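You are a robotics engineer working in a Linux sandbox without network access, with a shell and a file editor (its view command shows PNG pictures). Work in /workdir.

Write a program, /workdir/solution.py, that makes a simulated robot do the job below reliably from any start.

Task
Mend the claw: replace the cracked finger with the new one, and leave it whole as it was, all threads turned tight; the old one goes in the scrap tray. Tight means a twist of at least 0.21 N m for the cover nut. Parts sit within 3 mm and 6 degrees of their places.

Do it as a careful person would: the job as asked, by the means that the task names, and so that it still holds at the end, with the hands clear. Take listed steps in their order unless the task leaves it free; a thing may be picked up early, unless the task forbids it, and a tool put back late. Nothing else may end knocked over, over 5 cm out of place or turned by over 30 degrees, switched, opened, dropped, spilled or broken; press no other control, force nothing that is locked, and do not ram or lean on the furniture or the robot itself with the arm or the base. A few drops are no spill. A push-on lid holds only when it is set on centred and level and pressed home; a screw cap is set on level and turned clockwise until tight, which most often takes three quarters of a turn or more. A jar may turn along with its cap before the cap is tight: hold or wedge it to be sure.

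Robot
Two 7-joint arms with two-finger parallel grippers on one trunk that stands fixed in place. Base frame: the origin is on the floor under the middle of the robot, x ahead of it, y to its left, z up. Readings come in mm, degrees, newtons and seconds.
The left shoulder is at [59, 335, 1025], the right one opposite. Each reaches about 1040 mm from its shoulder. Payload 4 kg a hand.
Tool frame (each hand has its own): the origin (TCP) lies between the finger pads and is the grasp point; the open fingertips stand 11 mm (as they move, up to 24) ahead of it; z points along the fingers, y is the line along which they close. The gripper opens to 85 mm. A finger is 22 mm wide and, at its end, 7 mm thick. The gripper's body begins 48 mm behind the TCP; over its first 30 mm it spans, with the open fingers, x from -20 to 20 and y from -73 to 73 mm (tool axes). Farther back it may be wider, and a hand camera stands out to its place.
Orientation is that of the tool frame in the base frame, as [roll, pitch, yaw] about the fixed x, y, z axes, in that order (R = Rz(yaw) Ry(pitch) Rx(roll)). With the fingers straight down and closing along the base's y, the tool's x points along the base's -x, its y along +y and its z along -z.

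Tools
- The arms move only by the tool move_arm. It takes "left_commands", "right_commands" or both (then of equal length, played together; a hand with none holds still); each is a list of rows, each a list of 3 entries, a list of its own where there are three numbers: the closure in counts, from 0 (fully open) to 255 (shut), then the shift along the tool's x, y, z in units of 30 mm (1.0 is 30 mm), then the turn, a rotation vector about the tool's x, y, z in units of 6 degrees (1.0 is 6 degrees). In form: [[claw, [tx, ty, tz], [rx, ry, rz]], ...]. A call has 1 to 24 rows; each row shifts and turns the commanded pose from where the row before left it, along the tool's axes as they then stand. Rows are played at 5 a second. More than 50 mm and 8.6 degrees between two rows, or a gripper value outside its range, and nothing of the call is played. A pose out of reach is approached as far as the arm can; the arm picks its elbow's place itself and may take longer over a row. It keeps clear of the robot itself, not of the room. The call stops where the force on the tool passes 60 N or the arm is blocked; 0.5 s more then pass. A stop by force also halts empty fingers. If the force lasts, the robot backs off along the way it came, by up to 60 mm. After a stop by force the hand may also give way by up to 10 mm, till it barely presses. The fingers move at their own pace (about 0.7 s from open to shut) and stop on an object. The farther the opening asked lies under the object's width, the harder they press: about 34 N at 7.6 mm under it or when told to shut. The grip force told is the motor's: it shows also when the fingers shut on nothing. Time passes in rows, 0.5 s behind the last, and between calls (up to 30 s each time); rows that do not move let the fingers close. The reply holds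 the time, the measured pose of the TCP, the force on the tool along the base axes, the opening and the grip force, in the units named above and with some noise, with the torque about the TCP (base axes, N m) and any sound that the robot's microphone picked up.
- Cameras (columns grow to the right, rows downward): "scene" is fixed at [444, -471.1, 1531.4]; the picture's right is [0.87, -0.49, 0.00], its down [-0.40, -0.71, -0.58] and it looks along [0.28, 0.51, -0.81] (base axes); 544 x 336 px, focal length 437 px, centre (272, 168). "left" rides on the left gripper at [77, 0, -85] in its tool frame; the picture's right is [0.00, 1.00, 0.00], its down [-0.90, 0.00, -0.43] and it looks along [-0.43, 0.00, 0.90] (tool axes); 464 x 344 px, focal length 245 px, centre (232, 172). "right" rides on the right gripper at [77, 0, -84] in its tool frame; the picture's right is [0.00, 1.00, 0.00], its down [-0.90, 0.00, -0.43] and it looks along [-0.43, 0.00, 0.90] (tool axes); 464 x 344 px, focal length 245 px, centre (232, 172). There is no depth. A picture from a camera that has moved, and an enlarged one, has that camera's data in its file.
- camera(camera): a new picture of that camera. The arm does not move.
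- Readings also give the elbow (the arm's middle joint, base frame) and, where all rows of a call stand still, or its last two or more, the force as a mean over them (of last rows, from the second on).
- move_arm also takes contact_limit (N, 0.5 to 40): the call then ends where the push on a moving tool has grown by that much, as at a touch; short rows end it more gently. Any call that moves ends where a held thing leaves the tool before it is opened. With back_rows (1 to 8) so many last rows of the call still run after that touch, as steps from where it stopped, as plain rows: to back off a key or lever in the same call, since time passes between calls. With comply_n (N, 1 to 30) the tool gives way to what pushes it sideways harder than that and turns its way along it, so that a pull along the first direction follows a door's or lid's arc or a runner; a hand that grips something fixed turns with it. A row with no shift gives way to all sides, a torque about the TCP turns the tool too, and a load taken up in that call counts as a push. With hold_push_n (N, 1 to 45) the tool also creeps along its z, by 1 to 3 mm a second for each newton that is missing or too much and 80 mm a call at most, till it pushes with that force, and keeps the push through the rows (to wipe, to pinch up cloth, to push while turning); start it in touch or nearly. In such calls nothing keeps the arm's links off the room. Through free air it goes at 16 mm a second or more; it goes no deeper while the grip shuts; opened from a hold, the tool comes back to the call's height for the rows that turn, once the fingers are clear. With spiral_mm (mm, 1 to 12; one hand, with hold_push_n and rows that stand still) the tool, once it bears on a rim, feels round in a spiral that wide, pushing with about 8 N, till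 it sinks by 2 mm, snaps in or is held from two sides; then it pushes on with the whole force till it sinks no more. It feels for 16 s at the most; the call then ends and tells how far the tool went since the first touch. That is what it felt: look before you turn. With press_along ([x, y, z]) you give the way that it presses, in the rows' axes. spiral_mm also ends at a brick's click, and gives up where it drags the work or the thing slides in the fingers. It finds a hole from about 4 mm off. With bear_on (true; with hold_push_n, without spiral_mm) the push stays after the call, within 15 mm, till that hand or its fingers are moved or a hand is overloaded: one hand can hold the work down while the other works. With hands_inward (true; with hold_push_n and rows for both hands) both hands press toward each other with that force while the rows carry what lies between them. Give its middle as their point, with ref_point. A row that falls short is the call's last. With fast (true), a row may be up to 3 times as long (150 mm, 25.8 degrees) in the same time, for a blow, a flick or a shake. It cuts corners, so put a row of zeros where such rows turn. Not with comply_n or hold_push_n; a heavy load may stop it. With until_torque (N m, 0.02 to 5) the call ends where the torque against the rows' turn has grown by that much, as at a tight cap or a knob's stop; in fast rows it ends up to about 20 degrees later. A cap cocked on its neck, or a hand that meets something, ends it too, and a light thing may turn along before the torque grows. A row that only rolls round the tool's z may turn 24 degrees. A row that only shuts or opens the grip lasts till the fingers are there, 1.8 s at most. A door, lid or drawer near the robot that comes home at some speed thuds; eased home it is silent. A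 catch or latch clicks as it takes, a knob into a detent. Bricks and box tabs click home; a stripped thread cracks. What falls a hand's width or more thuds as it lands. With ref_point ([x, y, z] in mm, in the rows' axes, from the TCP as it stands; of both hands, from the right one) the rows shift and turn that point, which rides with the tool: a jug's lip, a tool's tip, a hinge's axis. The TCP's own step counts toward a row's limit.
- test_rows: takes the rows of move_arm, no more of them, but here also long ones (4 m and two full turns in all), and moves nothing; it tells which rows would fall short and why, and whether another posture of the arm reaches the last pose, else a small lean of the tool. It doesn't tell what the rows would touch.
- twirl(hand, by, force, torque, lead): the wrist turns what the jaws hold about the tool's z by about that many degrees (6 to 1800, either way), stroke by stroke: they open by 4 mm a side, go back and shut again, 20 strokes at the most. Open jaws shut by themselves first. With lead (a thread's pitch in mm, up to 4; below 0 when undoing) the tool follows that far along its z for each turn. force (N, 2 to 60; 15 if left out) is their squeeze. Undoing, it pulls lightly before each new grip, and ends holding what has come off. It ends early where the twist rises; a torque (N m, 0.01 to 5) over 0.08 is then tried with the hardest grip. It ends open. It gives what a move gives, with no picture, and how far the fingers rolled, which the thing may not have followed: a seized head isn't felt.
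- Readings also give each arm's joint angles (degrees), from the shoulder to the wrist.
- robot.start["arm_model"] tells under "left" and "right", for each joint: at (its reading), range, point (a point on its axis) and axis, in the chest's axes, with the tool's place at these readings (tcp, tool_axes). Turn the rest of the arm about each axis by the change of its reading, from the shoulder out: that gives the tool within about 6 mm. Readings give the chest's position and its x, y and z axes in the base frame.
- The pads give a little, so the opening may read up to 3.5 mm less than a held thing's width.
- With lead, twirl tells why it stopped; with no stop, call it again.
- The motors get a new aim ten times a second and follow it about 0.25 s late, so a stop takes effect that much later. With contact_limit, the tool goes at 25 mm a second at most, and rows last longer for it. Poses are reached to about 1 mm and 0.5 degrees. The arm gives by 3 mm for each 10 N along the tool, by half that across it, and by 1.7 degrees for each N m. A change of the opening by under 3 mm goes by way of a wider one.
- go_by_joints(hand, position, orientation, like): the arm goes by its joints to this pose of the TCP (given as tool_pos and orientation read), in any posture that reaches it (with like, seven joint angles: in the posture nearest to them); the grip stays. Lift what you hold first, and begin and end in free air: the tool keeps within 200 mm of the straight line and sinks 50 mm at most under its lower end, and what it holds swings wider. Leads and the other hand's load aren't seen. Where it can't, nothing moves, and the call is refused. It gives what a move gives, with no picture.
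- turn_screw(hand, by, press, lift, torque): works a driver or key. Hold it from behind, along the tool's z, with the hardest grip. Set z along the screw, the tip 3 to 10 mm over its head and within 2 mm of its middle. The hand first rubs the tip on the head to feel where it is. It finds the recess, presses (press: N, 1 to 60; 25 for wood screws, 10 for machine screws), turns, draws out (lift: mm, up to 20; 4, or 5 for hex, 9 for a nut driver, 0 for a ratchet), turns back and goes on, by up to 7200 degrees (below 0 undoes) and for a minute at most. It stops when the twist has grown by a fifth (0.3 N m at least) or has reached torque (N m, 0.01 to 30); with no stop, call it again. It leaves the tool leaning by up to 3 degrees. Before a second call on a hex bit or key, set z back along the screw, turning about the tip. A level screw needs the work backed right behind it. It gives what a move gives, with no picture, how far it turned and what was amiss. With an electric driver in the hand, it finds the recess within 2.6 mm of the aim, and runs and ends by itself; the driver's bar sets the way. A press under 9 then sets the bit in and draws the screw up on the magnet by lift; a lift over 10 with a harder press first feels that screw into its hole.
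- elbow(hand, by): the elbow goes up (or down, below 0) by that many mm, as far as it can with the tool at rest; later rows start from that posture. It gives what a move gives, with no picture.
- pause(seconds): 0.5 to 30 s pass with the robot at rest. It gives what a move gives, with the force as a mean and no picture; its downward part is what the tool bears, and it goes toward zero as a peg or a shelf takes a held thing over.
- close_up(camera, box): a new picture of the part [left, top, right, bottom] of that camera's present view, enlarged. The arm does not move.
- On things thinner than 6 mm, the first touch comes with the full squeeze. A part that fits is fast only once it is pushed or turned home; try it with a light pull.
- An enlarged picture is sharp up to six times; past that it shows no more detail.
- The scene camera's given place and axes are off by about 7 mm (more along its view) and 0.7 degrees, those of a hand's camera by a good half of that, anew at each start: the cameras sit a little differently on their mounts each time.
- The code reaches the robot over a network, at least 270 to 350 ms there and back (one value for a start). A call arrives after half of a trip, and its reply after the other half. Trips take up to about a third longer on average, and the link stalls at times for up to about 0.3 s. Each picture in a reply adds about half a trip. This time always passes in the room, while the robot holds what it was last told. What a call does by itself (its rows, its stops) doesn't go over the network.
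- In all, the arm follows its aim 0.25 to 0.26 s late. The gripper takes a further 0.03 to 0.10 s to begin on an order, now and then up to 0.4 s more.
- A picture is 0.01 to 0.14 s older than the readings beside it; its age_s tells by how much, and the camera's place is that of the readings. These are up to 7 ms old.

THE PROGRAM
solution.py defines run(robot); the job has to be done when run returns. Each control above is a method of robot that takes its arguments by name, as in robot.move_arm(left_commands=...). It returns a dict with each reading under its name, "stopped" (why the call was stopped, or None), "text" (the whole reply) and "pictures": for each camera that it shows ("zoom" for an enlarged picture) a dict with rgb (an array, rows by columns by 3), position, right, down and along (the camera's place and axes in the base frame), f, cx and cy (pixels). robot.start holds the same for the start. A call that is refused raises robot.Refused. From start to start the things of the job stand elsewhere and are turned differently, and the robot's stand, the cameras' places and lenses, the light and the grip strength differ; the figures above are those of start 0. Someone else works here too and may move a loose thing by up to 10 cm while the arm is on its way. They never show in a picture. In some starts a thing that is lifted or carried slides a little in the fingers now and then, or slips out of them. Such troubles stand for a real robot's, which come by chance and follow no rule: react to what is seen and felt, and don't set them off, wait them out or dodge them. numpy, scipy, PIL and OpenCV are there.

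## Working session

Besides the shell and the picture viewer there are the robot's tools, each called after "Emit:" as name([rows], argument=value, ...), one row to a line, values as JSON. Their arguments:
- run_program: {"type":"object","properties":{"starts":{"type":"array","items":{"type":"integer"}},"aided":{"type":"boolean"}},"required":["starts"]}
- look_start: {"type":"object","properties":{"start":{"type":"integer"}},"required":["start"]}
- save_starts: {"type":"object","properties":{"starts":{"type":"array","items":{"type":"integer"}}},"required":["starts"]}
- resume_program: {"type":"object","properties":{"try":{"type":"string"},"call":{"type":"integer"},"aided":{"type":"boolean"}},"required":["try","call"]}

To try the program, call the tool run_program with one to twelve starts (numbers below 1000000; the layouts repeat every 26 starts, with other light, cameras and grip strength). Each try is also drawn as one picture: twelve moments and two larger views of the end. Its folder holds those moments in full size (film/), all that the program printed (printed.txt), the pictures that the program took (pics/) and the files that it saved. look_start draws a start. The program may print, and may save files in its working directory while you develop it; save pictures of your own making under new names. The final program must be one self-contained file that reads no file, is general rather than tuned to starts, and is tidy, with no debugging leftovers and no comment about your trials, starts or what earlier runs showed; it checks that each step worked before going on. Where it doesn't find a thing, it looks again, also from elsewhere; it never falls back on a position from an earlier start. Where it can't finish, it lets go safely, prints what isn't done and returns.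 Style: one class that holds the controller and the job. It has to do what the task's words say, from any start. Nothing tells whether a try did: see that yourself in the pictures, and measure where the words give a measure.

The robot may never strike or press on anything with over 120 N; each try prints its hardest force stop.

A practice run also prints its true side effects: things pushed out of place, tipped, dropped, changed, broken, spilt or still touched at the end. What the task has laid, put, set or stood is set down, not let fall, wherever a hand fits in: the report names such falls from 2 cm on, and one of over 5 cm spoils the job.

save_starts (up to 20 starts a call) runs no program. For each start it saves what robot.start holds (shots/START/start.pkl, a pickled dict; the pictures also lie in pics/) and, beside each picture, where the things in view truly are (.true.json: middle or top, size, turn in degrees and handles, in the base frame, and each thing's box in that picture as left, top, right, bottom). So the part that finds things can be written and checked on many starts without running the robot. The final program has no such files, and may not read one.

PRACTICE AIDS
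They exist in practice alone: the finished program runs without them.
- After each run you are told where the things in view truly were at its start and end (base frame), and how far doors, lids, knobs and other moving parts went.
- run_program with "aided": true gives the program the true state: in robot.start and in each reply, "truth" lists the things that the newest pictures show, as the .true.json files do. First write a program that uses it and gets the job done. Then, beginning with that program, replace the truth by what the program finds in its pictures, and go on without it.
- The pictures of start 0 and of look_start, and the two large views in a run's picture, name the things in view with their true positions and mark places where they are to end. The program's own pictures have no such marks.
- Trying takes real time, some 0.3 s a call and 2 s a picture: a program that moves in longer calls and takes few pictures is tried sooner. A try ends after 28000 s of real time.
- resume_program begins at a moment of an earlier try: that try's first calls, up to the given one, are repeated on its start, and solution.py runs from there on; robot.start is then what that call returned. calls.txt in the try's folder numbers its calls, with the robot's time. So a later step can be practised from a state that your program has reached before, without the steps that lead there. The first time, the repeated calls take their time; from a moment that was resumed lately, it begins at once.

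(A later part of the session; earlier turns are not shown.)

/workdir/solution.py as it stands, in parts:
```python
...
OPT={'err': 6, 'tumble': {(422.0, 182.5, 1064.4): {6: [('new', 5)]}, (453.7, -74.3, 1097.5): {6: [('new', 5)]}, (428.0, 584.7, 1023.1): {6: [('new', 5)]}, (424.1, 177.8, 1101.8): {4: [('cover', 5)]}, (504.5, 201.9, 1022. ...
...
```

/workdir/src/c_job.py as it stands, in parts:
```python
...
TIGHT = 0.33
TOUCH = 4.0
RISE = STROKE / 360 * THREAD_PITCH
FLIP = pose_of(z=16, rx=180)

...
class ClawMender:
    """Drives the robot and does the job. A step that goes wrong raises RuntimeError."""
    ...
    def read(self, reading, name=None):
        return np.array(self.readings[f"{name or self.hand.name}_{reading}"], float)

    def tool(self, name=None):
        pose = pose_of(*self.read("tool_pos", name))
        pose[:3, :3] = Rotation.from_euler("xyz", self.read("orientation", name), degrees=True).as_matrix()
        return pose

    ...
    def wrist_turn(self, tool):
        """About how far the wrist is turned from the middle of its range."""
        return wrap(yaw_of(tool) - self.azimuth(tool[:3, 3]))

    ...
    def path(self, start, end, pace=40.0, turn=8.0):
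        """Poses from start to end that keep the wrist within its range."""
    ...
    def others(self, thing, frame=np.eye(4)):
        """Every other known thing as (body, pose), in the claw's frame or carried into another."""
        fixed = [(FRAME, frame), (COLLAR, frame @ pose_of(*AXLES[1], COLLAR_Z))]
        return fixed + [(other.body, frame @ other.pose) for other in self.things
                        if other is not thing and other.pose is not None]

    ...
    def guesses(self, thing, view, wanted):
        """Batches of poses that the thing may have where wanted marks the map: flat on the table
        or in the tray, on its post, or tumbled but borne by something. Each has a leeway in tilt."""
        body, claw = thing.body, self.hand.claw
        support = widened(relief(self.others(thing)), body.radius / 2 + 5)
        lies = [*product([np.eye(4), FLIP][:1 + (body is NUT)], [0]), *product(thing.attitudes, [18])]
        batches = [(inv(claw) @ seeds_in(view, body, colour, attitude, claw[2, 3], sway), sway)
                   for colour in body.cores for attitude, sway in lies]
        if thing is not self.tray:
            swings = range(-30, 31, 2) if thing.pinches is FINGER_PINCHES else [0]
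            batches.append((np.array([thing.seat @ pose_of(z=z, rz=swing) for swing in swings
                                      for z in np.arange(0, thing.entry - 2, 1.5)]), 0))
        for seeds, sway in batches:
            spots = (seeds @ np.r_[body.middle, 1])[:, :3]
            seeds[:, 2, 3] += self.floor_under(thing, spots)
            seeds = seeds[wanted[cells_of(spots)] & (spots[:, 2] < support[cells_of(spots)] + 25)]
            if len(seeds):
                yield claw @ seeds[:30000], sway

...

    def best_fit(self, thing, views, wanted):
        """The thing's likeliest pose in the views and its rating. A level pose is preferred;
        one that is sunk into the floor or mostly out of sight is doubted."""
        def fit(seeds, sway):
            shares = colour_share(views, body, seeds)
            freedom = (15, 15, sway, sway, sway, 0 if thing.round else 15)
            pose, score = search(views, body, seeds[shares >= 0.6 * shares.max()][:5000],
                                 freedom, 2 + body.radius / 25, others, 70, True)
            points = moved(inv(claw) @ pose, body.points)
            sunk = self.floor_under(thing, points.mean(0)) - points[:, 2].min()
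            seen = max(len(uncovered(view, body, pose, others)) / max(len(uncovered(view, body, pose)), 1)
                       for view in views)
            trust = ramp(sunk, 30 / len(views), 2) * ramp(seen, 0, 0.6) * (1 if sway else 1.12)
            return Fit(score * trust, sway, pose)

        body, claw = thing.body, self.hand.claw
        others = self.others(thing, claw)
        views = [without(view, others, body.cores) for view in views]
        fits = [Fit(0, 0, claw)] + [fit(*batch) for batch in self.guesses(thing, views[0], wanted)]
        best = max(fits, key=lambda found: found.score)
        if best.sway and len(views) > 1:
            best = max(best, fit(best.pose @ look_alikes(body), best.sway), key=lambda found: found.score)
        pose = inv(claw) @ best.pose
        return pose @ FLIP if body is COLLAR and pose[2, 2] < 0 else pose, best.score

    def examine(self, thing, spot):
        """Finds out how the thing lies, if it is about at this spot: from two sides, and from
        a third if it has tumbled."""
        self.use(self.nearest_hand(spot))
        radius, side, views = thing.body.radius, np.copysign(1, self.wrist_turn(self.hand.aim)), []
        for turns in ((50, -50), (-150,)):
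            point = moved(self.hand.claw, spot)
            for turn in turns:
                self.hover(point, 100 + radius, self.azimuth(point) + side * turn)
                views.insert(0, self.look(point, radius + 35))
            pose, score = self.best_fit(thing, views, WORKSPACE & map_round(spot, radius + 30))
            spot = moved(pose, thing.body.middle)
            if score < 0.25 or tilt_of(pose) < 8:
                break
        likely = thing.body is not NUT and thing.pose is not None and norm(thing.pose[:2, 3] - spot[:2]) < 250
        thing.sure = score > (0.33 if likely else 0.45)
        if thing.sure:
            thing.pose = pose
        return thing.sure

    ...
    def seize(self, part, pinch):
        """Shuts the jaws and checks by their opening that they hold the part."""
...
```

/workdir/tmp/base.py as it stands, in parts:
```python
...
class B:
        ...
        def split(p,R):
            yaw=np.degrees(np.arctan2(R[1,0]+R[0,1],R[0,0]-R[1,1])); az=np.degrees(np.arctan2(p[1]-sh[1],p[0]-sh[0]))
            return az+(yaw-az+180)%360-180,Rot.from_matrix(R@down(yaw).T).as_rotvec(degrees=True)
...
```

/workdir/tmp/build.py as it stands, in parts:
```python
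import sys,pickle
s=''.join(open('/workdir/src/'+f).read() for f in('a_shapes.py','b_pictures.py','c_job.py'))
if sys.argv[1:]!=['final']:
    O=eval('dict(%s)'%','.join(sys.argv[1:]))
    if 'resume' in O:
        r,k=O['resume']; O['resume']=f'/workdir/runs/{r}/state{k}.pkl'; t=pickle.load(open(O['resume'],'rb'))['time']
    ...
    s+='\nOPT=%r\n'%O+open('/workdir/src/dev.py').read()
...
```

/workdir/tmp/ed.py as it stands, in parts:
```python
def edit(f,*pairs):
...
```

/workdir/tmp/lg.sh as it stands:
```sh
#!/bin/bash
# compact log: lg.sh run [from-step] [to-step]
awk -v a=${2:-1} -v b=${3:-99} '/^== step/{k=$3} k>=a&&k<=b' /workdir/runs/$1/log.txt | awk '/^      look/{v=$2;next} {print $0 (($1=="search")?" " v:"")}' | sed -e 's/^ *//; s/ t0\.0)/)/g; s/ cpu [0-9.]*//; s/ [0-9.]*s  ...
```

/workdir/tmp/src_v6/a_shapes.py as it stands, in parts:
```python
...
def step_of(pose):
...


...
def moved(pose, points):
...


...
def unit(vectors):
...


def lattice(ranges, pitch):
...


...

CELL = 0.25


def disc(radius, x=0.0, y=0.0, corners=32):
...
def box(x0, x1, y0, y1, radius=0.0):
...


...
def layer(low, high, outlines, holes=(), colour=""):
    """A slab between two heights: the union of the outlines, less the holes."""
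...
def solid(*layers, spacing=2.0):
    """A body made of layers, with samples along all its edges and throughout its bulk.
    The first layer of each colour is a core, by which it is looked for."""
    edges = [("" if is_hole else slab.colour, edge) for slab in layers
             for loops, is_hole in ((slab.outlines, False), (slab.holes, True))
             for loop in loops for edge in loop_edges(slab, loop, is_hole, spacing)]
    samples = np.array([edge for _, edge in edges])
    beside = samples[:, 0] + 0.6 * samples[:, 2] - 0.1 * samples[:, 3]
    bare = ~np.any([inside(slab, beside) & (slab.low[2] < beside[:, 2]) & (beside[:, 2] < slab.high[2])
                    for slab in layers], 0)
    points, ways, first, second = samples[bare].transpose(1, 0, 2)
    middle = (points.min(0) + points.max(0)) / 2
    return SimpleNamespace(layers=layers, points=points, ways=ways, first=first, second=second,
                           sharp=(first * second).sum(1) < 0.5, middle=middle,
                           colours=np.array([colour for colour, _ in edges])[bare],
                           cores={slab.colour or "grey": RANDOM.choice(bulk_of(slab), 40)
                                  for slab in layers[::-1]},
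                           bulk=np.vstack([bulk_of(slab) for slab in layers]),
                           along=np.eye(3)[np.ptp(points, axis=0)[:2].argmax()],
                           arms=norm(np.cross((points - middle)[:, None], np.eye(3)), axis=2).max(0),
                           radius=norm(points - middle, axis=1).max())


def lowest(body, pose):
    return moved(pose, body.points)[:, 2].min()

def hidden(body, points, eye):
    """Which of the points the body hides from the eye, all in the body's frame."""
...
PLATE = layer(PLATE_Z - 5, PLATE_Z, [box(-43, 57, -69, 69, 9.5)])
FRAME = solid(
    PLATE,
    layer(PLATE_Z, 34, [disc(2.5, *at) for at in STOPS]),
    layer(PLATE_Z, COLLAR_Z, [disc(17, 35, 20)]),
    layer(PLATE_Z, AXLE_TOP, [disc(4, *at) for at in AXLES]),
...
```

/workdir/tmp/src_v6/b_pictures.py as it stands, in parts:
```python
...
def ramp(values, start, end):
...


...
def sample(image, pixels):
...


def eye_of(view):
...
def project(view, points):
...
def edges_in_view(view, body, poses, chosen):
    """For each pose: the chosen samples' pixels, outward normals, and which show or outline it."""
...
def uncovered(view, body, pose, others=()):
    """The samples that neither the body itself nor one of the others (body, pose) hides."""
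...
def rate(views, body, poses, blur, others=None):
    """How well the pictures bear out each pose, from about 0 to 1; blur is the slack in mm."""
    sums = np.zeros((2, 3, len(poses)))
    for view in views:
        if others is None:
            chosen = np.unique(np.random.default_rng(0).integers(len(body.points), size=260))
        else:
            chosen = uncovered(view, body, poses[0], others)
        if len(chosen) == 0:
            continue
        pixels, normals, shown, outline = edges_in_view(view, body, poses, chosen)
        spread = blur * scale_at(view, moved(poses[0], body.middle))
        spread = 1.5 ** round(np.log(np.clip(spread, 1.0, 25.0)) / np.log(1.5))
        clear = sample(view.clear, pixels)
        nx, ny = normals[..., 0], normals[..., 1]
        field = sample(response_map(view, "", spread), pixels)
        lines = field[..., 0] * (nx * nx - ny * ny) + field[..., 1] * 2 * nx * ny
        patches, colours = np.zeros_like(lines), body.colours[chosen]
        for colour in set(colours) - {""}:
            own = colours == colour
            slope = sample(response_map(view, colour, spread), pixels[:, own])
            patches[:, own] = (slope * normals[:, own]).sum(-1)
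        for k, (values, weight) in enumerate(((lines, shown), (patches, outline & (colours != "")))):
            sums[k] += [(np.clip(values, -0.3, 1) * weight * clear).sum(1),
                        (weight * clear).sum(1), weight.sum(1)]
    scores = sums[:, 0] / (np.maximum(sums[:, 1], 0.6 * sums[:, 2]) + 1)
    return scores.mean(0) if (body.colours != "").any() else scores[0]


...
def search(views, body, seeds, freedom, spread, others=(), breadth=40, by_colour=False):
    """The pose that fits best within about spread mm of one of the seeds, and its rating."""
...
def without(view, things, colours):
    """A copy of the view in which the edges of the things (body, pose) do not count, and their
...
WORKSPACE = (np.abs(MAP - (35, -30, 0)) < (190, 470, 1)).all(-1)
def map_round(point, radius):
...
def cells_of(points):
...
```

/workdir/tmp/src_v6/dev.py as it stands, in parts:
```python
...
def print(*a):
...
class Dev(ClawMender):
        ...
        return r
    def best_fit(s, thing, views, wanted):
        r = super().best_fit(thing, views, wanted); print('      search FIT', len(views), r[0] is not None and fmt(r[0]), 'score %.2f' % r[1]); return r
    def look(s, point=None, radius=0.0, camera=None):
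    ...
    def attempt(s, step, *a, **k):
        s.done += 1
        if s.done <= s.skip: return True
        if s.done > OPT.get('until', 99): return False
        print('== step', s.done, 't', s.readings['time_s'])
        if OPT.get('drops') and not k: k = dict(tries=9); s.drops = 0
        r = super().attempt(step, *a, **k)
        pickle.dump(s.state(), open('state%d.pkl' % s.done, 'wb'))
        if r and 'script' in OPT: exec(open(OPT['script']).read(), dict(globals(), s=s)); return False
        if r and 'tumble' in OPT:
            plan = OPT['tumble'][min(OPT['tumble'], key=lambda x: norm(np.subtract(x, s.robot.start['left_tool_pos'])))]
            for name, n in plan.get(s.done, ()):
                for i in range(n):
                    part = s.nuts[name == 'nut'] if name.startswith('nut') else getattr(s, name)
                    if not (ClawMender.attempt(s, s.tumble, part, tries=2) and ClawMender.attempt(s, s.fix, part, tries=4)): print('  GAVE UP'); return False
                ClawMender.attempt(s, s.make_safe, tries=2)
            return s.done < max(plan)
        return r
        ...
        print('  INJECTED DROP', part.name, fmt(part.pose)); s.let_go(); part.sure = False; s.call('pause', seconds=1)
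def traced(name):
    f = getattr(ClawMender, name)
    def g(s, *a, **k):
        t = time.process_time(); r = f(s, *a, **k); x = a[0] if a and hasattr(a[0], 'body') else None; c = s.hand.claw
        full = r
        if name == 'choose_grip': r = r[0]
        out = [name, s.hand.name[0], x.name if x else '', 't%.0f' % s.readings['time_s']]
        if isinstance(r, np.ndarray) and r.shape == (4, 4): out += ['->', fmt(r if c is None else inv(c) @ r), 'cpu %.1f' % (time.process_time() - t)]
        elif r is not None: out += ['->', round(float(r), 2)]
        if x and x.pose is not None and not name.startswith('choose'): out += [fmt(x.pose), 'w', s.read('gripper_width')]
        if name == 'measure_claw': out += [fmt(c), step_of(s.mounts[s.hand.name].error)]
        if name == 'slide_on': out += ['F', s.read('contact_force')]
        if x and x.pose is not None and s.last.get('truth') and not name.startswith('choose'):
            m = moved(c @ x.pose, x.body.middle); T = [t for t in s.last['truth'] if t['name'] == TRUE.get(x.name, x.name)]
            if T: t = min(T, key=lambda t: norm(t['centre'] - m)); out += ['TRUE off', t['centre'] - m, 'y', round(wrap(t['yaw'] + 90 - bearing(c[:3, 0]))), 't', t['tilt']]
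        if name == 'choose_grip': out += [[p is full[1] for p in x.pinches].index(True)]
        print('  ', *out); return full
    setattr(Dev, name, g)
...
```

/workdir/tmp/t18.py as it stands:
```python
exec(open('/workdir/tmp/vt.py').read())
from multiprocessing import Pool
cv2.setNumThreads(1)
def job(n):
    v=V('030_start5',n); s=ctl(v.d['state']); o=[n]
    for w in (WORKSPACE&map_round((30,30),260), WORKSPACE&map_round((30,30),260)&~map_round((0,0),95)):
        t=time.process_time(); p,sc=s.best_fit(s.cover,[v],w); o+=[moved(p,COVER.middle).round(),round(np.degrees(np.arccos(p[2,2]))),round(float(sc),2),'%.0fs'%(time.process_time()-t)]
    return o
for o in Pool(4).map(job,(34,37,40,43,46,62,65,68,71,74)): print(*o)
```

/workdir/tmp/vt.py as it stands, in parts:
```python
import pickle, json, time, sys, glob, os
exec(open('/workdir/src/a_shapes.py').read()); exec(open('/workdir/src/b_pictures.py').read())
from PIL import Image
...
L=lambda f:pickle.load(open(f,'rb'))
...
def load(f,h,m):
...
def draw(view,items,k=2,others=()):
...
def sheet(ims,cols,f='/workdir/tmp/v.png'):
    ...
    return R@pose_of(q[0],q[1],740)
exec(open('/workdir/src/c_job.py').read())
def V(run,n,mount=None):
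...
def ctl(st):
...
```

```bash
cd /workdir && tmp/lg.sh 030_start5 | grep -B3 -A22 "^examine.*> 1.0 (144" | cut -c1-130; sed -i 's/np.arccos(p\[2,2\])/np.arccos(p[2,2]*.99999)/; s/(34,37,40,43,46,62,65,68,71,74)/(34,37,40,43,46,62,65,68,73)/; s/Pool(4)/Pool(2)/' tmp/t18.py;  OMP_NUM_THREADS=1 python tmp/t18.py
```

```text
FIT 1 (77.3 29.7 88.7 y-93.7 t84.9) 0.34 v068
FIT 2 (144.1 97.2 7.9 y-143.2 t148.5) 0.58 v070
FIT 3 (144.3 96.6 9.0 y-144.5 t150.1) 0.61 v071
examine l cover t1066 -> 1.0 (144.3 96.6 9.0 y-144.5 t150.1) w 84.9 TRUE off [0.4 0.5 1.5] y 36 t 150
swing_of l blue finger t1103 -> 0.0 (0.0 -20.0 24.0 y0.0) w 84.9 TRUE off [-0.9 0.8 0.1] y 0 t 0
choose_grip l cover t1103 -> (134.1 89.3 23.0 y-54.5 t180.0) 1
Setback: the fingers missed the cover.
FIT 1 (35.5 -9.9 0.0 y4.1) 0.30 v073
FIT 2 (39.5 35.3 17.1 y2.2 t13.8) 0.15 v075
examine l cover t1132 -> 0.0 (144.3 96.6 9.0 y-144.5 t150.1) w 84.7 TRUE off [ 0.4 -1.5 1.5] y 36 t 150
FIT 1 (4.3 41.2 11.5 y-125.6 t99.1) 0.18 v076
FIT 1 (81.1 45.1 31.0 y162.0 t68.8) 0.28 v077
FIT 2 (143.5 94.8 9.4 y-144.0 t148.9) 0.63 v079
FIT 3 (37.8 10.8 0.0 y7.4) 0.13 v080
examine l cover t1204 -> 0.0 (144.3 96.6 9.0 y-144.5 t150.1) w 84.7 TRUE off [ 0.4 -1.5 1.5] y 36 t 150
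FIT 1 (-142.8 46.1 38.5 y8.0 t57.1) 0.42 v081
FIT 2 (-39.2 36.0 44.4 y-99.9 t42.9) 0.12 v083
examine l cover t1243 -> 0.0 (144.3 96.6 9.0 y-144.5 t150.1) w 84.7 TRUE off [ 0.4 -1.5 1.5] y 36 t 150
FIT 1 (-38.8 0.4 29.2 y81.7 t37.4) 0.23 v084
FIT 2 (39.1 32.6 25.3 y-148.0 t21.9) 0.18 v086
examine l cover t1278 -> 0.0 (144.3 96.6 9.0 y-144.5 t150.1) w 84.7 TRUE off [ 0.4 -1.5 1.5] y 36 t 150
FIT 1 (-86.5 45.0 30.4 y-94.6 t38.3) 0.28 v087
FIT 2 (-30.1 48.7 0.0 y-99.6) 0.14 v089
examine l cover t1315 -> 0.0 (144.3 96.6 9.0 y-144.5 t150.1) w 84.7 TRUE off [ 0.4 -1.5 1.5] y 36 t 150
FIT 1 (148.8 93.3 2.1 y-145.7 t151.1) 0.41 v090
FIT 2 (85.2 -1.5 0.0 y-176.8) 0.19 v092
34 [131.  86.   9.] 149 0.57 9s [131.  86.   9.] 149 0.57 7s
37 [127.  69.  60.] 122 0.34 10s [130.  85.  10.] 0 0.22 7s
40 [65. 26. 65.] 85 0.33 10s [-124.   -0.   60.] 49 0.39 6s
43 [110.  74.  25.] 128 0.26 9s [119.  75.  14.] 126 0.27 7s
46 [-149.  166.   46.] 62 0.34 6s [-162.  176.   10.] 0 0.23 6s
62 [122.  80.  25.] 92 0.34 9s [127.  86.  15.] 147 0.44 7s
65 [129.  86.  10.] 0 0.24 9s [127.  83.  12.] 155 0.25 7s
68 [66. 19. 79.] 85 0.36 9s [173.  40.  34.] 76 0.3 6s
73 [48. -9. 10.] 0 0.3 9s [158.  65.  32.] 103 0.34 8s
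```

```bash
cd /workdir && cat tmp/t8.sh tmp/t8.py; cp -r src tmp/src_v6b
```

```text
export OMP_NUM_THREADS=1 OPENBLAS_NUM_THREADS=1; (timeout 560 python tmp/t8.py 0 2 "$@" > tmp/o1 2>&1 & timeout 560 python tmp/t8.py 1 2 "$@" >tmp/o2 2>&1; wait); sort -V tmp/o1 tmp/o2 | sed 's/_start/_/; s/  */ /g' > tmp/o3
grep -v "| err" tmp/o3 | grep -v " 0\.[012][0-9] "; grep "<<<" tmp/o3; echo "good pairs:"; grep "| err" tmp/o3 | grep -v "<<<" | grep "[0-9], " | sed -E 's/.*\] ([a-z ]+) (0\.[0-9]+).*/\1 \2/' | sort | awk '{v=$NF; $NF=""; a[$0]=a[$0]" "v} END{for(k in a) print k a[k]}';  echo "good wides:"; grep "| err" tmp/o3 | grep -v "<<<" | grep -v "[0-9], " | sed -E 's/.*\] ([a-z ]+) (0\.[0-9]+).*/\1 \2/' | sort | awk '{v=$NF; $NF=""; a[$0]=a[$0]" "v} END{for(k in a) print k a[k]}'; wc -l < tmp/o3
exec(open('/workdir/tmp/vt.py').read())
# re-run best_fit on wide views and examine pairs of some runs:  t8.py part nparts runs...
import re
cases=[]
TRUE = {'nut': 'cover nut', 'cover': 'claw cover', 'collar': 'brass collar', 'tray': 'scrap tray'}
for run in sys.argv[3:]:
  for f in sorted(glob.glob(f'runs/{run}/log.txt')):
    r=f.split('/')[1]; looks=[]; wide=None; miss=0
    for l in open(f):
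        m=re.search(r'look v(\d+)',l)
        if m: looks.append(int(m[1])); wide=looks[-1] if 'wide' in l else wide
        if l.strip().startswith('examine'):
            miss=miss+1 if 'finger' in l and looks[-1]>30 else 0
            if miss>int(os.environ.get('MISS',6)) or os.environ.get('ONLY','') not in l: continue
            if wide: cases.append((r,[wide],l)); wide=None
            cases.append((r,looks[-2:],l))
for r,ns,l in cases[int(sys.argv[1])::int(sys.argv[2])]:
    vs=[V(r,n) for n in ns]; s=ctl(vs[-1].d['state']); t=min([t for t in s.things if t.name in l],key=lambda t:t.sure); c=vs[0].claw
    w=map_round(moved(inv(c),vs[0].tool[:3,3]),260)&WORKSPACE if len(ns)==1 else map_round(moved(inv(c),vs[0].d['point']),t.body.radius+30)
    t0=time.time(); q,sc=s.best_fit(t,vs,w); out=''
    T=[x for x in vs[-1].truth if x['name']==TRUE.get(t.name,t.name) and w[cells_of(moved(inv(c),x['centre']))] and not any(b is t.body and norm(moved(p,b.middle)-x['centre'])<6 for b,p in s.others(t,c))]
    if q is not None:
        m=moved(c@q,t.body.middle); out='%s y%.0f t%.0f'%(np.round(moved(q,t.body.middle)),bearing(q[:3,0]),np.degrees(np.arccos(np.clip(q[2,2],-1,1))))
        if T: x=min(T,key=lambda x:norm(x['centre']-m)); e=norm(x['centre']-m); out+=' | err %.1f y%.0f t%.0f'%(e,wrap(x['yaw']+90-bearing(c[:3,0])),x['tilt'])+(' <<<' if e>(3 if len(ns)>1 else 25) else '')
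    elif T: out='MISSED <<<'
    print(r[2:],ns,t.name,'%.2f'%sc,out,'%.0fs'%(time.time()-t0),flush=True)
```

```bash
cd /workdir && sed -i "s#exec(open('/workdir/src/a_shapes.py').read()); exec(open('/workdir/src/b_pictures.py').read())#SRC=os.environ.get('SRC','/workdir/src'); exec(open(SRC+'/a_shapes.py').read()); exec(open(SRC+'/b_pictures.py').read())#; s#exec(open('/workdir/src/c_job.py').read())#exec(open(SRC+'/c_job.py').read())#" tmp/vt.py && cat > tmp/bench.py <<'E'
# SRC=dir python tmp/bench.py out.pkl [part]  : best_fit on saved views, against the truth
exec(open('/workdir/tmp/vt.py').read())
import re
from multiprocessing import Pool
cv2.setNumThreads(1)
TRUE = {'nut': 'cover nut', 'cover': 'claw cover', 'collar': 'brass collar', 'tray': 'scrap tray'}
def setup(r,ns,name):
    vs=[V(r,n) for n in ns]; s=ctl(vs[-1].d['state']); t=min([t for t in s.things if t.name==name],key=lambda t:t.sure); c=vs[0].claw
    w=WORKSPACE&(map_round(moved(inv(c),vs[0].tool[:3,3]),260) if len(ns)==1 else map_round(moved(inv(c),vs[0].d['point']),t.body.radius+30))
    T=[x for x in vs[-1].truth if x['name']==TRUE.get(t.name,t.name) and x['centre'][2]>700 and w[cells_of(moved(inv(c),x['centre']))] and not any(b is t.body and norm(moved(p,b.middle)-x['centre'])<6 for b,p in s.others(t,c))]
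    return vs,s,t,c,w,T
def job(case):
    vs,s,t,c,w,T=setup(*case); t0=time.process_time(); q,sc=s.best_fit(t,vs,w); m=moved(c@q,t.body.middle); tilt=np.degrees(np.arccos(q[2,2]*.99999))
    if not T: return case,float(sc),None,None,0,time.process_time()-t0
    x=min(T,key=lambda x:norm(x['centre']-m)); dt=abs(tilt-x['tilt'])
    if t.name=='collar': dt=min(dt,abs(180-tilt-x['tilt']))
    return case,float(sc),norm(x['centre']-m),dt,x['tilt'],time.process_time()-t0
if not os.path.exists('tmp/cases.pkl'):
    G={}
    for f in sorted(sum([glob.glob(f'runs/{r}_*/log.txt') for r in('021','023','024','027','030')],[])):
        r=f.split('/')[1]; looks=[]; wide=None
        for l in open(f):
            m=re.search(r'look v(\d+)',l)
            if m: looks.append(int(m[1])); wide=looks[-1] if 'wide' in l else wide
            m=re.match(r' *examine . (.*) t\d+ ->',l)
            if m and wide:
                for ns in([wide],[wide+2,wide+1]):
                    T=setup(r,ns,m[1])[-1]
                    if T or len(ns)>1: G.setdefault((m[1],len(ns),bool(T),bool(T) and T[0]['tilt']>5),[]).append((r,ns,m[1]))
                wide=None
    rng=np.random.default_rng(1); C=[]
    for k,v in sorted(G.items()): n=16 if k[3] else 7; C+=[v[i] for i in rng.permutation(len(v))[:n]]; print(k,len(v),end='; ')
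    pickle.dump(C,open('tmp/cases.pkl','wb'))
C=[c for c in L('tmp/cases.pkl') if c[2] in (sys.argv[2:] or [c[2]])]
R=Pool(2).map(job,C,1); pickle.dump(R,open(sys.argv[1],'wb')); print()
for n in sorted({c[2] for c in C}):
    W=[r for r in R if r[0][2]==n and len(r[0][1])==1]; P=[r for r in R if r[0][2]==n and len(r[0][1])==2]
    good=[r for r in P if r[2] is not None and r[2]<4 and r[3]<15]
    print(n,'wide %d/%d'%(sum(r[2]<30 and r[1]>.2 for r in W),len(W)),'pair %d/%d'%(len(good),sum(r[2] is not None for r in P)),'good lo',np.sort([r[1] for r in good])[:4],'bad hi',np.sort([r[1] for r in P if r not in good])[::-1][:5],'cpu %.0f'%max(r[-1] for r in P))
E
export OMP_NUM_THREADS=1 OPENBLAS_NUM_THREADS=1; SRC=/workdir/tmp/src_v6b python tmp/bench.py tmp/b0.pkl
```

```text
('collar', 1, True, False) 5; ('collar', 1, True, True) 12; ('collar', 2, True, False) 5; ('collar', 2, True, True) 13; ('cover', 1, True, False) 22; ('cover', 1, True, True) 63; ('cover', 2, False, False) 39; ('cover', 2, True, False) 22; ('cover', 2, True, True) 40; ('cracked finger', 1, True, False) 3; ('cracked finger', 1, True, True) 5; ('cracked finger', 2, True, False) 3; ('cracked finger', 2, True, True) 5; ('new finger', 1, True, False) 65; ('new finger', 1, True, True) 25; ('new finger', 2, True, False) 71; ('new finger', 2, True, True) 25; ('nut', 1, True, False) 44; ('nut', 1, True, True) 18; ('nut', 2, False, False) 72; ('nut', 2, True, False) 32; ('nut', 2, True, True) 17; ('tray', 1, True, False) 38; ('tray', 2, True, False) 38; 
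Still running in the background as job /tmp/bash_jobs.1000/1411406ae8bf (pid 8464).
```

```bash
cd /workdir && python - <<'E'
import sys; sys.path.insert(0,'/workdir/tmp')
from ed import *
edit('a_shapes.py','''CELL = 0.25
''','''CELL = 0.25
ASPECTS = unit(np.array([way for way in product(range(-3, 4), repeat=3) if 3 in np.abs(way)], float))
''',
'''    """A body made of layers, with samples along all its edges and throughout its bulk.
    The first layer of each colour is a core, by which it is looked for."""
''','''    """A body made of layers, with samples along all its edges and throughout its bulk, and a table
    of which samples show from which aspect. The first layer of each colour is a core, by which
    it is looked for."""
''',
'''    return SimpleNamespace(layers=layers, points=points, ways''','''    body = SimpleNamespace(layers=layers, points=points, ways''',
'''                           radius=norm(points - middle, axis=1).max())
''','''                           radius=norm(points - middle, axis=1).max())
    body.showing = np.array([~hidden(body, points + 0.3 * (first + second), middle + 280 * aspect)
                             for aspect in ASPECTS])
    return body
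''')
edit('b_pictures.py','''        pixels, normals, shown, outline = edges_in_view(view, body, poses, chosen)
''','''        pixels, normals, shown, outline = edges_in_view(view, body, poses, chosen)
        if others is None:
            eyes = (inv(poses) @ eye_of(view))[:, :3, 3] - body.middle
            showing = body.showing[:, chosen][(eyes @ ASPECTS.T).argmax(1)]
            shown, outline = shown & showing, outline & showing
''')
E
time python -c "exec(open('tmp/vt.py').read())"
```

```text
real	0m4.740s
user	0m3.055s
sys	0m0.137s
```

```bash
cd /workdir && tail -n +2 /tmp/bash_jobs.1000/1411406ae8bf/stdout; export OMP_NUM_THREADS=1 OPENBLAS_NUM_THREADS=1; python tmp/bench.py tmp/b1c.pkl cover
```

```text
collar wide 16/17 pair 11/18 good lo [0.37 0.37 0.37 0.38] bad hi [0.55 0.53 0.51 0.49 0.44] cpu 6
cover wide 15/23 pair 15/23 good lo [0.42 0.58 0.58 0.58] bad hi [0.27 0.23 0.22 0.2  0.18] cpu 24
cracked finger wide 7/8 pair 7/8 good lo [0.41 0.42 0.45 0.46] bad hi [0.3] cpu 13
new finger wide 21/23 pair 22/23 good lo [0.44 0.47 0.47 0.48] bad hi [0.16] cpu 11
nut wide 22/23 pair 19/23 good lo [0.5  0.52 0.57 0.63] bad hi [0.62 0.54 0.44 0.44 0.37] cpu 11
tray wide 7/7 pair 7/7 good lo [0.65 0.66 0.67 0.67] bad hi [] cpu 2

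cover wide 20/23 pair 20/23 good lo [0.39 0.42 0.51 0.58] bad hi [0.48 0.45 0.36 0.33 0.31] cpu 25
```

```bash
cd /workdir && cat > tmp/bl.py <<'E'
import pickle,sys
for r in pickle.load(open(sys.argv[1],'rb')):
    if r[0][2] in (sys.argv[2:] or [r[0][2]]) and len(r[0][1])==2 and ((r[2] is None and r[1]>.3) or (r[2] is not None and (r[2]>=4 or r[3]>=15))): print(*r[0],'sc %.2f'%r[1],r[2] and 'err %.1f dt %.0f tilt %.0f'%r[2:5])
E
python tmp/bl.py tmp/b1c.pkl; python tmp/bl.py tmp/b0.pkl collar nut
```

```text
021_start5 [177, 176] cover sc 0.48 None
030_start5 [48, 47] cover sc 0.31 None
030_start5 [120, 119] cover sc 0.33 None
021_start5 [153, 152] cover sc 0.30 err 79.5 dt 43 tilt 122
030_start5 [67, 66] cover sc 0.45 err 137.4 dt 12 tilt 150
030_start5 [108, 107] cover sc 0.36 err 131.9 dt 10 tilt 150
023_start19 [24, 23] collar sc 0.44 err 5.8 dt 25 tilt 0
023_start19 [39, 38] collar sc 0.51 err 2.4 dt 16 tilt 90
021_start5 [128, 127] collar sc 0.07 err 1.7 dt 90 tilt 90
023_start19 [54, 53] collar sc 0.53 err 2.3 dt 16 tilt 90
023_start19 [49, 48] collar sc 0.55 err 2.3 dt 16 tilt 90
021_start5 [132, 131] collar sc 0.11 err 1.9 dt 90 tilt 90
023_start19 [44, 43] collar sc 0.49 err 2.3 dt 16 tilt 90
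021_start5 [32, 31] nut sc 0.36 None
021_start5 [54, 53] nut sc 0.37 None
023_start24 [32, 31] nut sc 0.44 err 5.7 dt 2 tilt 90
021_start7 [79, 78] nut sc 0.62 err 5.2 dt 174 tilt 179
023_start7 [49, 48] nut sc 0.44 err 2.5 dt 31 tilt 90
021_start7 [85, 84] nut sc 0.54 err 6.2 dt 177 tilt 179
```

```bash
cd /workdir && cat > tmp/t19.py <<'E'
exec(open('/workdir/tmp/bench.py').read().split("if not os.path.exists")[0])
import copy
def j(case):
    vs,s,t,c,w,T=setup(*case); q,sc=s.best_fit(t,vs,w); o=s.others(t,c); PL=copy.copy(t.body); PL.colours=np.array(['']*len(PL.colours)); ws=[without(v,o,t.body.cores) for v in vs]
    print(case,'%.2f'%sc,step_of(q).round(),'lines',rate(ws,PL,(c@q)[None],.7,o),'all',rate(ws,t.body,(c@q)[None],.7,o),[int((t.body.colours[uncovered(v,t.body,c@q,o)]!='').sum()) for v in vs],flush=True)
    return [draw(v,[(t.body,c@q)],1,o) for v in vs]
C=[(a.split(':')[0],eval('['+a.split(':')[1]+']'),a.split(':')[2]) for a in sys.argv[1:]]
R=Pool(2).map(j,C,1); sheet([r[0] for r in R]+[r[1] for r in R],len(R))
E
OMP_NUM_THREADS=1 python tmp/t19.py 021_start5:177,176:cover 030_start5:67,66:cover 030_start5:108,107:cover
```

```text
('030_start5', [67, 66], 'cover') 0.30 [  34.   12.   12. -169.    8.  -29.] lines [0.37] all [0.37] [42, 19]
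('021_start5', [177, 176], 'cover') 0.27 [  92. -427.   37. -164.    5.   72.] lines [0.13] all [0.27] [6, 0]
('030_start5', [108, 107], 'cover') 0.37 [  37.    6.   21. -162.   17.  -18.] lines [0.36] all [0.37] [38, 14]
```

View /workdir/tmp/v.png

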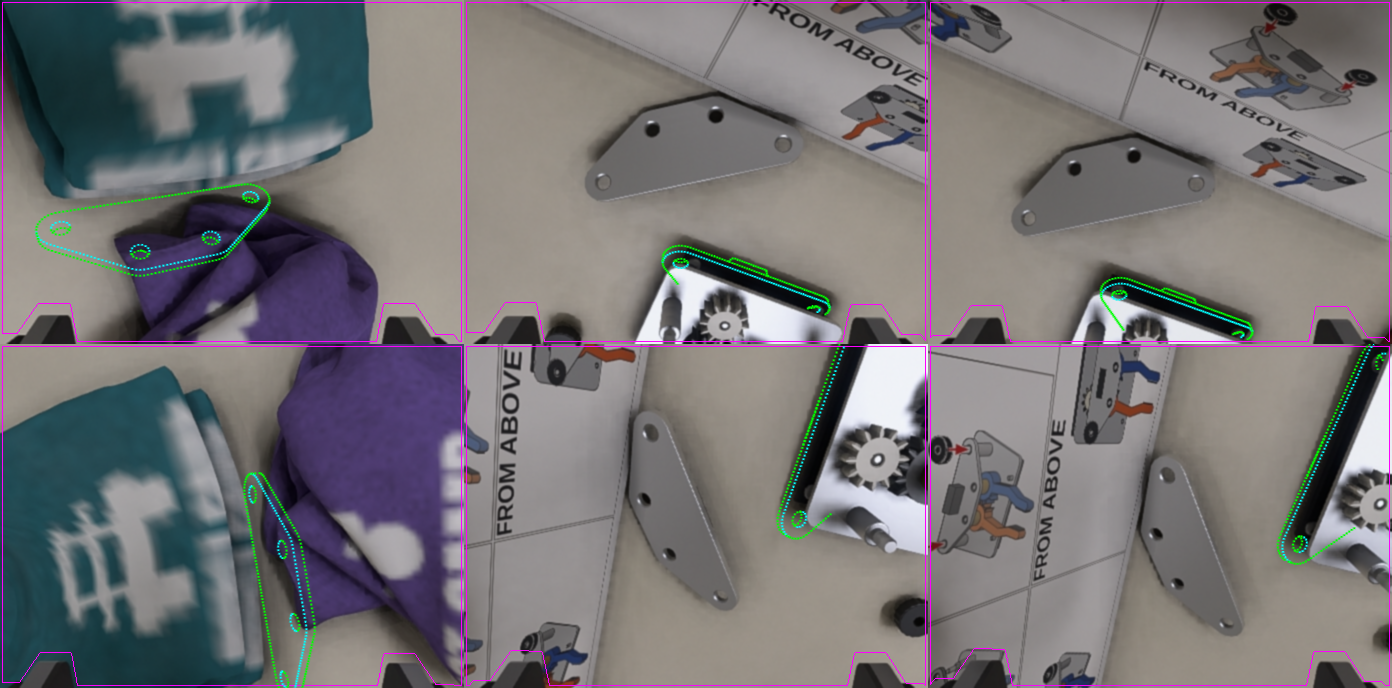

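```bash
cd /workdir && cat > tmp/t20.py <<'E'
exec(open('/workdir/tmp/vt.py').read())
ims=[]
G=lattice(((-90,110),(-100,100),(4,4)),.5).reshape(401,401,3)
for n in (66,42,35):
    v=V('030_start5',n); im=np.uint8(255*(sample(v.rgb,project(v,moved(v.claw,G)))/255)**.5); im[20::40,:]=0,255,0; im[:,::40]=0,255,0; im[180,:]=im[:,200]=255,0,0; ims.append(im); print(moved(inv(v.claw),v.camera[:3,3]))
sheet(ims,3)
E
python tmp/t20.py
```

```text
[138.28   4.42 279.8 ]
[  67.01 -119.39  264.3 ]
[150.47  10.6  262.1 ]
```

View /workdir/tmp/v.png

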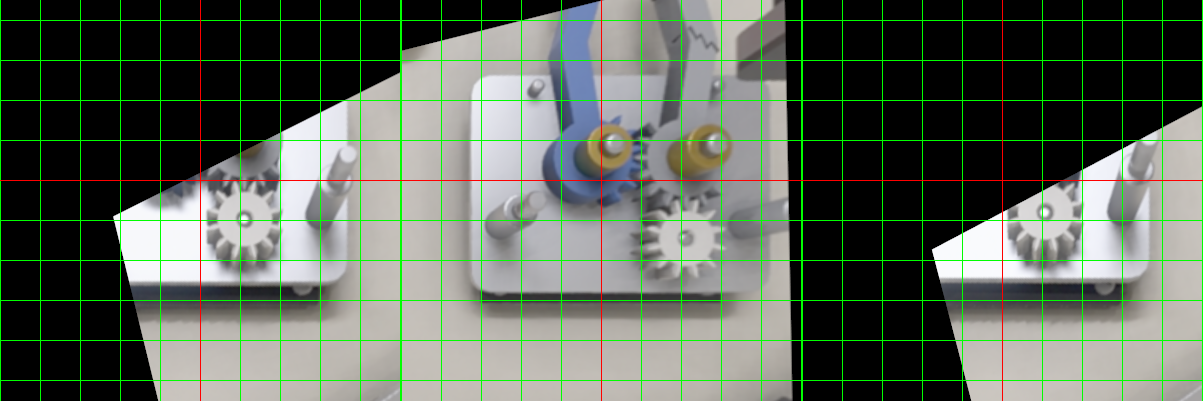

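```bash
cd /workdir && python - <<'E'
import sys; sys.path.insert(0,'/workdir/tmp')
from ed import *
edit('a_shapes.py','''FRAME = solid(
    PLATE,
''','''FRAME = solid(
    PLATE,
    layer(0, 4, [box(-30, 62, -62, 62, 8)]),
''')
edit('b_pictures.py','''    scores = sums[:, 0] / (np.maximum(sums[:, 1], 0.6 * sums[:, 2]) + 1)
    return scores.mean(0) if (body.colours != "").any() else scores[0]
''','''    by_lines, by_patches = sums[:, 0] / (np.maximum(sums[:, 1], 0.6 * sums[:, 2]) + 1)
    coloured = ramp(sums[1, 2] / (sums[0, 2] + 1), 0, 0.12)
    return (by_lines + coloured * by_patches) / (1.25 + 0.75 * coloured)
''')
edit('c_job.py','''    def best_fit(self, thing, views, wanted):
        """The thing's likeliest pose in the views and its rating. A level pose is preferred;
        one that is sunk into the floor or mostly out of sight is doubted."""
''','''    def best_fit(self, thing, views, wanted, hunch=None):
        """The thing's likeliest pose in the views and its rating; a hunch is one more pose to try.
        A level pose is preferred; one sunk into the floor or mostly out of sight is doubted."""
''','''        best = max(fits, key=lambda found: found.score)
''','''        if hunch is not None:
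            fits.append(fit(claw @ hunch[None], SWAY))
        best = max(fits, key=lambda found: found.score)
''','product(thing.attitudes, [18])','product(thing.attitudes, [SWAY])',
'''TOUCH = 4.0
''','''TOUCH = 4.0
SWAY = 18
''',
'''        radius, side, views = thing.body.radius, np.copysign(1, self.wrist_turn(self.hand.aim)), []
''','''        radius, side = thing.body.radius, np.copysign(1, self.wrist_turn(self.hand.aim))
        views, pose = [], None
''','''WORKSPACE & map_round(spot, radius + 30))''','''WORKSPACE & map_round(spot, radius + 30), pose)''')
E
export OMP_NUM_THREADS=1 OPENBLAS_NUM_THREADS=1; python tmp/bench.py tmp/b2.pkl; python tmp/bl.py tmp/b2.pkl
```

```text
Still running in the background as job /tmp/bash_jobs.1000/f3755b89b9f8 (pid 8864).
```

```bash
cat /tmp/bash_jobs.1000/f3755b89b9f8/stdout
```

```text
collar wide 16/17 pair 15/18 good lo [0.36 0.37 0.38 0.38] bad hi [0.56 0.11 0.1 ] cpu 7
cover wide 18/23 pair 22/23 good lo [0.42 0.45 0.48 0.5 ] bad hi [0.33 0.28 0.28 0.2  0.18] cpu 25
cracked finger wide 6/8 pair 7/8 good lo [0.41 0.42 0.45 0.46] bad hi [0.15] cpu 12
new finger wide 19/23 pair 23/23 good lo [0.4  0.44 0.47 0.47] bad hi [] cpu 10
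nut wide 22/23 pair 20/23 good lo [0.47 0.53 0.57 0.63] bad hi [0.62 0.55 0.55 0.28 0.28] cpu 12
tray wide 7/7 pair 7/7 good lo [0.65 0.66 0.67 0.67] bad hi [] cpu 2
021_start5 [128, 127] collar sc 0.10 err 4.1 dt 13 tilt 90
023_start19 [54, 53] collar sc 0.56 err 2.4 dt 16 tilt 90
021_start5 [132, 131] collar sc 0.11 err 1.8 dt 90 tilt 90
021_start5 [177, 176] cover sc 0.33 None
021_start5 [153, 152] cover sc 0.18 err 63.6 dt 122 tilt 122
021_start19 [106, 105] cracked finger sc 0.15 err 55.6 dt 90 tilt 90
021_start7 [79, 78] nut sc 0.62 err 4.9 dt 173 tilt 179
023_start24 [90, 89] nut sc 0.55 err 5.1 dt 3 tilt 90
021_start7 [85, 84] nut sc 0.55 err 5.8 dt 173 tilt 179
```

```bash
cd /workdir && python - <<'E'
import sys,pickle; sys.path.insert(0,'/workdir/tmp')
from ed import *
edit('dev.py','''        s.done += 1
''','''        if 'fixnow' in OPT and not k: ClawMender.attempt(s, s.fix, getattr(s, OPT['fixnow']), tries=OPT.get('tries', 8)); return False
        s.done += 1
''','''def traced(name):''','''    def seize(s, part, pinch):
        try: super().seize(part, pinch)
        finally:
            if not s.held or pinch is not part.pinches[0]: print('   seize w', s.read('gripper_width'), 'of', pinch.width, 'F', s.read('contact_force'))
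def traced(name):''')
for r,n in(('030_start5',34),('030_start3',57)):
    d=pickle.load(open(f'runs/{r}/v{n:03d}.pkl','rb')); print(d['point']); pickle.dump(d['state'],open(f'runs/{r}/state99.pkl','wb'))
E
python tmp/build.py err=6 "resume=('030_start3',99)" "fixnow='cover'"; python tmp/build.py err=6 "resume=('030_start5',99)" "fixnow='cover'" tries=5
```

```text
None
None
resume at call 299
resume at call 203
```

Emit:
resume_program(try="030_start5", call=203, aided=true)

```text
start 5: the program ran to its end; ended at 605 s after 7 calls; force stops 0; side effects: none; picture: runs/031_start5/film.png
truly, at the start (base frame, mm): blue finger middle [551.0, 329.0, 772.0], turned -45.0 degrees; new finger middle [351.0, 629.0, 748.0], turned 28.0 degrees; claw cover middle [579.0, 381.0, 807.0], turned -45.0 degrees; cover nut middle [549.0, 430.0, 809.0], turned -45.0 degrees; cover nut middle [628.0, 351.0, 809.0], turned -45.0 degrees; cracked finger middle [528.0, 355.0, 772.0], turned -45.0 degrees; scrap top [748.0, 239.0, 744.0], turned -45.0 degrees; leaflet middle [689.0, 625.0, 873.0], turned -44.0 degrees
truly, at the end (base frame, mm): pinion middle [580.0, 411.0, 772.0], turned -30.0 degrees; blue finger middle [551.0, 329.0, 772.0], turned -45.0 degrees; new finger middle [351.0, 629.0, 748.0], turned 28.0 degrees; brass collar middle [556.0, 386.0, 788.0], turned -45.0 degrees; brass collar middle [584.0, 358.0, 788.0], turned -45.0 degrees; claw cover middle [601.0, 526.0, 748.0], turned -9.0 degrees; cover nut middle [451.0, 420.0, 748.0], turned -18.0 degrees; cover nut middle [585.0, 244.0, 748.0], turned -48.0 degrees; cracked finger middle [528.0, 355.0, 772.0], turned -45.0 degrees; scrap top [748.0, 239.0, 744.0], turned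 -45.0 degrees; leaflet middle [689.0, 625.0, 873.0], turned -44.0 degrees; scrap tray middle [748.0, 239.0, 752.0], turned -45.0 degrees
truly, parts that move: door lever turns from 0 (shut) to 40 (open) degrees: -0 at the start, -0 to -0 on the way, -0 at the end
```

```bash
cd /workdir && tmp/lg.sh 031_start5 0 | cut -c1-140 | tail -12
```

```text
~~~~~~~~~^^^^^^
File "solution.py", line 1130, in hunt
if self.examine(thing, spot):
~~~~~~~~~~~~^^^^^^^^^^^^^
File "solution.py", line 1777, in g
t = time.process_time(); r = f(s, *a, **k); x = a[0] if a and hasattr(a[0], 'body') else None; c = s.hand.claw
~^^^^^^^^^^^^
File "solution.py", line 1106, in examine
pose, = self.best_fit(thing, views, WORKSPACE & map_round(spot, radius + 30), pose)
~~~~~~~~~~~~~^^^^^^^^^^^^^^^^^^^^^^^^^^^^^^^^^^^^^^^^^^^^^^^^^^^^^^^^^^^^^^
TypeError: Dev.best_fit() takes 4 positional arguments but 5 were given
```

```bash
cd /workdir && sed -i 's/def best_fit(s, thing, views, wanted):/def best_fit(s, thing, views, *a):/; s/super().best_fit(thing, views, wanted)/super().best_fit(thing, views, *a)/' src/dev.py && python tmp/build.py err=6 "resume=('030_start5',99)" "fixnow='cover'" tries=5
```

```text
resume at call 203
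```

Emit:
resume_program(try="030_start5", call=203, aided=true)

```text
start 5: the program ran to its end; ended at 980 s after 67 calls; force stops 0; side effects: gr cover is still touched; picture: runs/032_start5/film.png
truly, at the start (base frame, mm): blue finger middle [551.0, 329.0, 772.0], turned -45.0 degrees; new finger middle [351.0, 629.0, 748.0], turned 28.0 degrees; claw cover middle [579.0, 381.0, 807.0], turned -45.0 degrees; cover nut middle [549.0, 430.0, 809.0], turned -45.0 degrees; cover nut middle [628.0, 351.0, 809.0], turned -45.0 degrees; cracked finger middle [528.0, 355.0, 772.0], turned -45.0 degrees; scrap top [748.0, 239.0, 744.0], turned -45.0 degrees; leaflet middle [689.0, 625.0, 873.0], turned -44.0 degrees
truly, at the end (base frame, mm): pinion middle [580.0, 411.0, 772.0], turned -30.0 degrees; blue finger middle [551.0, 329.0, 772.0], turned -45.0 degrees; new finger middle [351.0, 629.0, 748.0], turned 28.0 degrees; brass collar middle [556.0, 386.0, 788.0], turned -45.0 degrees; brass collar middle [584.0, 358.0, 788.0], turned -45.0 degrees; claw cover middle [610.0, 546.0, 752.0], turned -9.0 degrees; cover nut middle [451.0, 420.0, 748.0], turned -18.0 degrees; cover nut middle [585.0, 244.0, 748.0], turned -48.0 degrees; cracked finger middle [528.0, 355.0, 772.0], turned -45.0 degrees; scrap top [748.0, 239.0, 744.0], turned -45.0 degrees; leaflet middle [702.0, 640.0, 873.0], turned -44.0 degrees; scrap tray middle [748.0, 239.0, 752.0], turned -45.0 degrees
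```

```bash
cd /workdir && tmp/lg.sh 032_start5 0 | grep -v "^swing\|thud" | sed -E 's/ w 8[45].[0-9]//; s/TRUE off//' | cut -c1-120 | head -50
```

```text
FIT 1 (144.8 96.7 9.0 y-144.9 t149.0) 0.52 v001
FIT 2 (144.2 96.1 9.7 y-144.9 t150.7) 0.52 v003
FIT 3 (144.3 96.1 9.5 y-144.8 t148.8) 0.43 v004
examine l cover t625 -> 1.0 (144.3 96.1 9.5 y-144.8 t148.8)  [-0. 0.9 0.6] y 36 t 150
choose_grip l cover t655 -> (134.2 88.9 23.3 y-54.8 t180.0) 1
ERR 665.7 [ 3.6 -1.4 -15. 1.3 0.7 0.2] rows 1 tot [-0. -0. 0. 0. -0. -0.] []
seize w 22.9 of 49 F [-5.1 -1.9 20.7]
Setback: the fingers missed the cover.
ERR 669.4 [-2.7 0.7 15.9 -1.7 -0.7 -0.1] rows 3 tot [ 0.9 -1.8 -68.8 -0. 0. 0. ] []
FIT 1 (154.2 100.1 8.4 y-142.4 t146.7) 0.40 v006
FIT 2 (153.8 99.7 9.4 y-144.6 t150.7) 0.53 v008
FIT 3 (154.0 99.5 9.7 y-144.7 t148.8) 0.44 v009
examine l cover t710 -> 1.0 (154.0 99.5 9.7 y-144.7 t148.8)  [-0.4 0.6 0.5] y 35 t 150
choose_grip l cover t710 -> (143.9 92.4 23.5 y125.3 t180.0) 1
Setback: something is in the way of the cover.
FIT 1 (81.9 52.9 34.6 y178.2 t70.3) 0.38 v010
FIT 2 (154.3 100.1 8.9 y-144.0 t149.7) 0.62 v012
FIT 3 (154.2 99.8 9.3 y-145.1 t149.7) 0.58 v013
examine l cover t788 -> 1.0 (154.2 99.8 9.3 y-145.1 t149.7)  [-0.3 0.2 1.1] y 35 t 150
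choose_grip l cover t788 -> (142.8 94.2 23.0 y-55.1 t168.0) 1
ERR 827.7 [ 3.8 1.7 -8.6 0.5 0.1 0.2] rows 1 tot [-0. 0. 0. -0. -0. 0.] []
seize w 34.2 of 49 F [-4. -4.2 14.2]
Setback: the fingers missed the cover.
ERR 831.3 [-2.8 -1.6 8.2 -0.2 0.2 -0.5] rows 6 tot [ 0. -0. -28. -0. 0. 0.] ['contact_limit']
FIT 1 (159.2 100.1 11.4 y-148.3 t145.2) 0.40 v014
FIT 2 (159.1 101.3 9.5 y-144.3 t150.6) 0.54 v016
FIT 3 (159.2 101.2 10.4 y-144.6 t151.1) 0.47 v017
examine l cover t873 -> 1.0 (159.2 101.2 10.4 y-144.6 t151.1)  [0.1 0.6 0.4] y 36 t 150
choose_grip l cover t873 -> (148.9 93.9 21.5 y-54.6 t180.0) 1
Setback: something is in the way of the cover.
FIT 1 (153.2 89.1 44.3 y-156.6 t120.6) 0.38 v018
FIT 2 (159.2 101.0 10.0 y-144.8 t149.1) 0.54 v020
FIT 3 (159.2 101.1 9.8 y-144.4 t148.3) 0.44 v021
examine l cover t948 -> 1.0 (159.2 101.1 9.8 y-144.4 t148.3)  [0. 0.8 0.2] y 36 t 150
choose_grip l cover t948 -> (149.2 93.9 23.5 y125.6 t180.0) 1
ERR 979.8 [ -2.6 0.6 -11.8 -0.9 -0.5 0. ] rows 1 tot [ 0. 0. 0. 0. -0. -0.] []
seize w 25.6 of 49 F [-2.7 -1.7 17.2]
Setback: the fingers missed the cover.
Not done: find the claw, the tray and the new finger; take the first nut off; take the second nut off; take the cover of
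```

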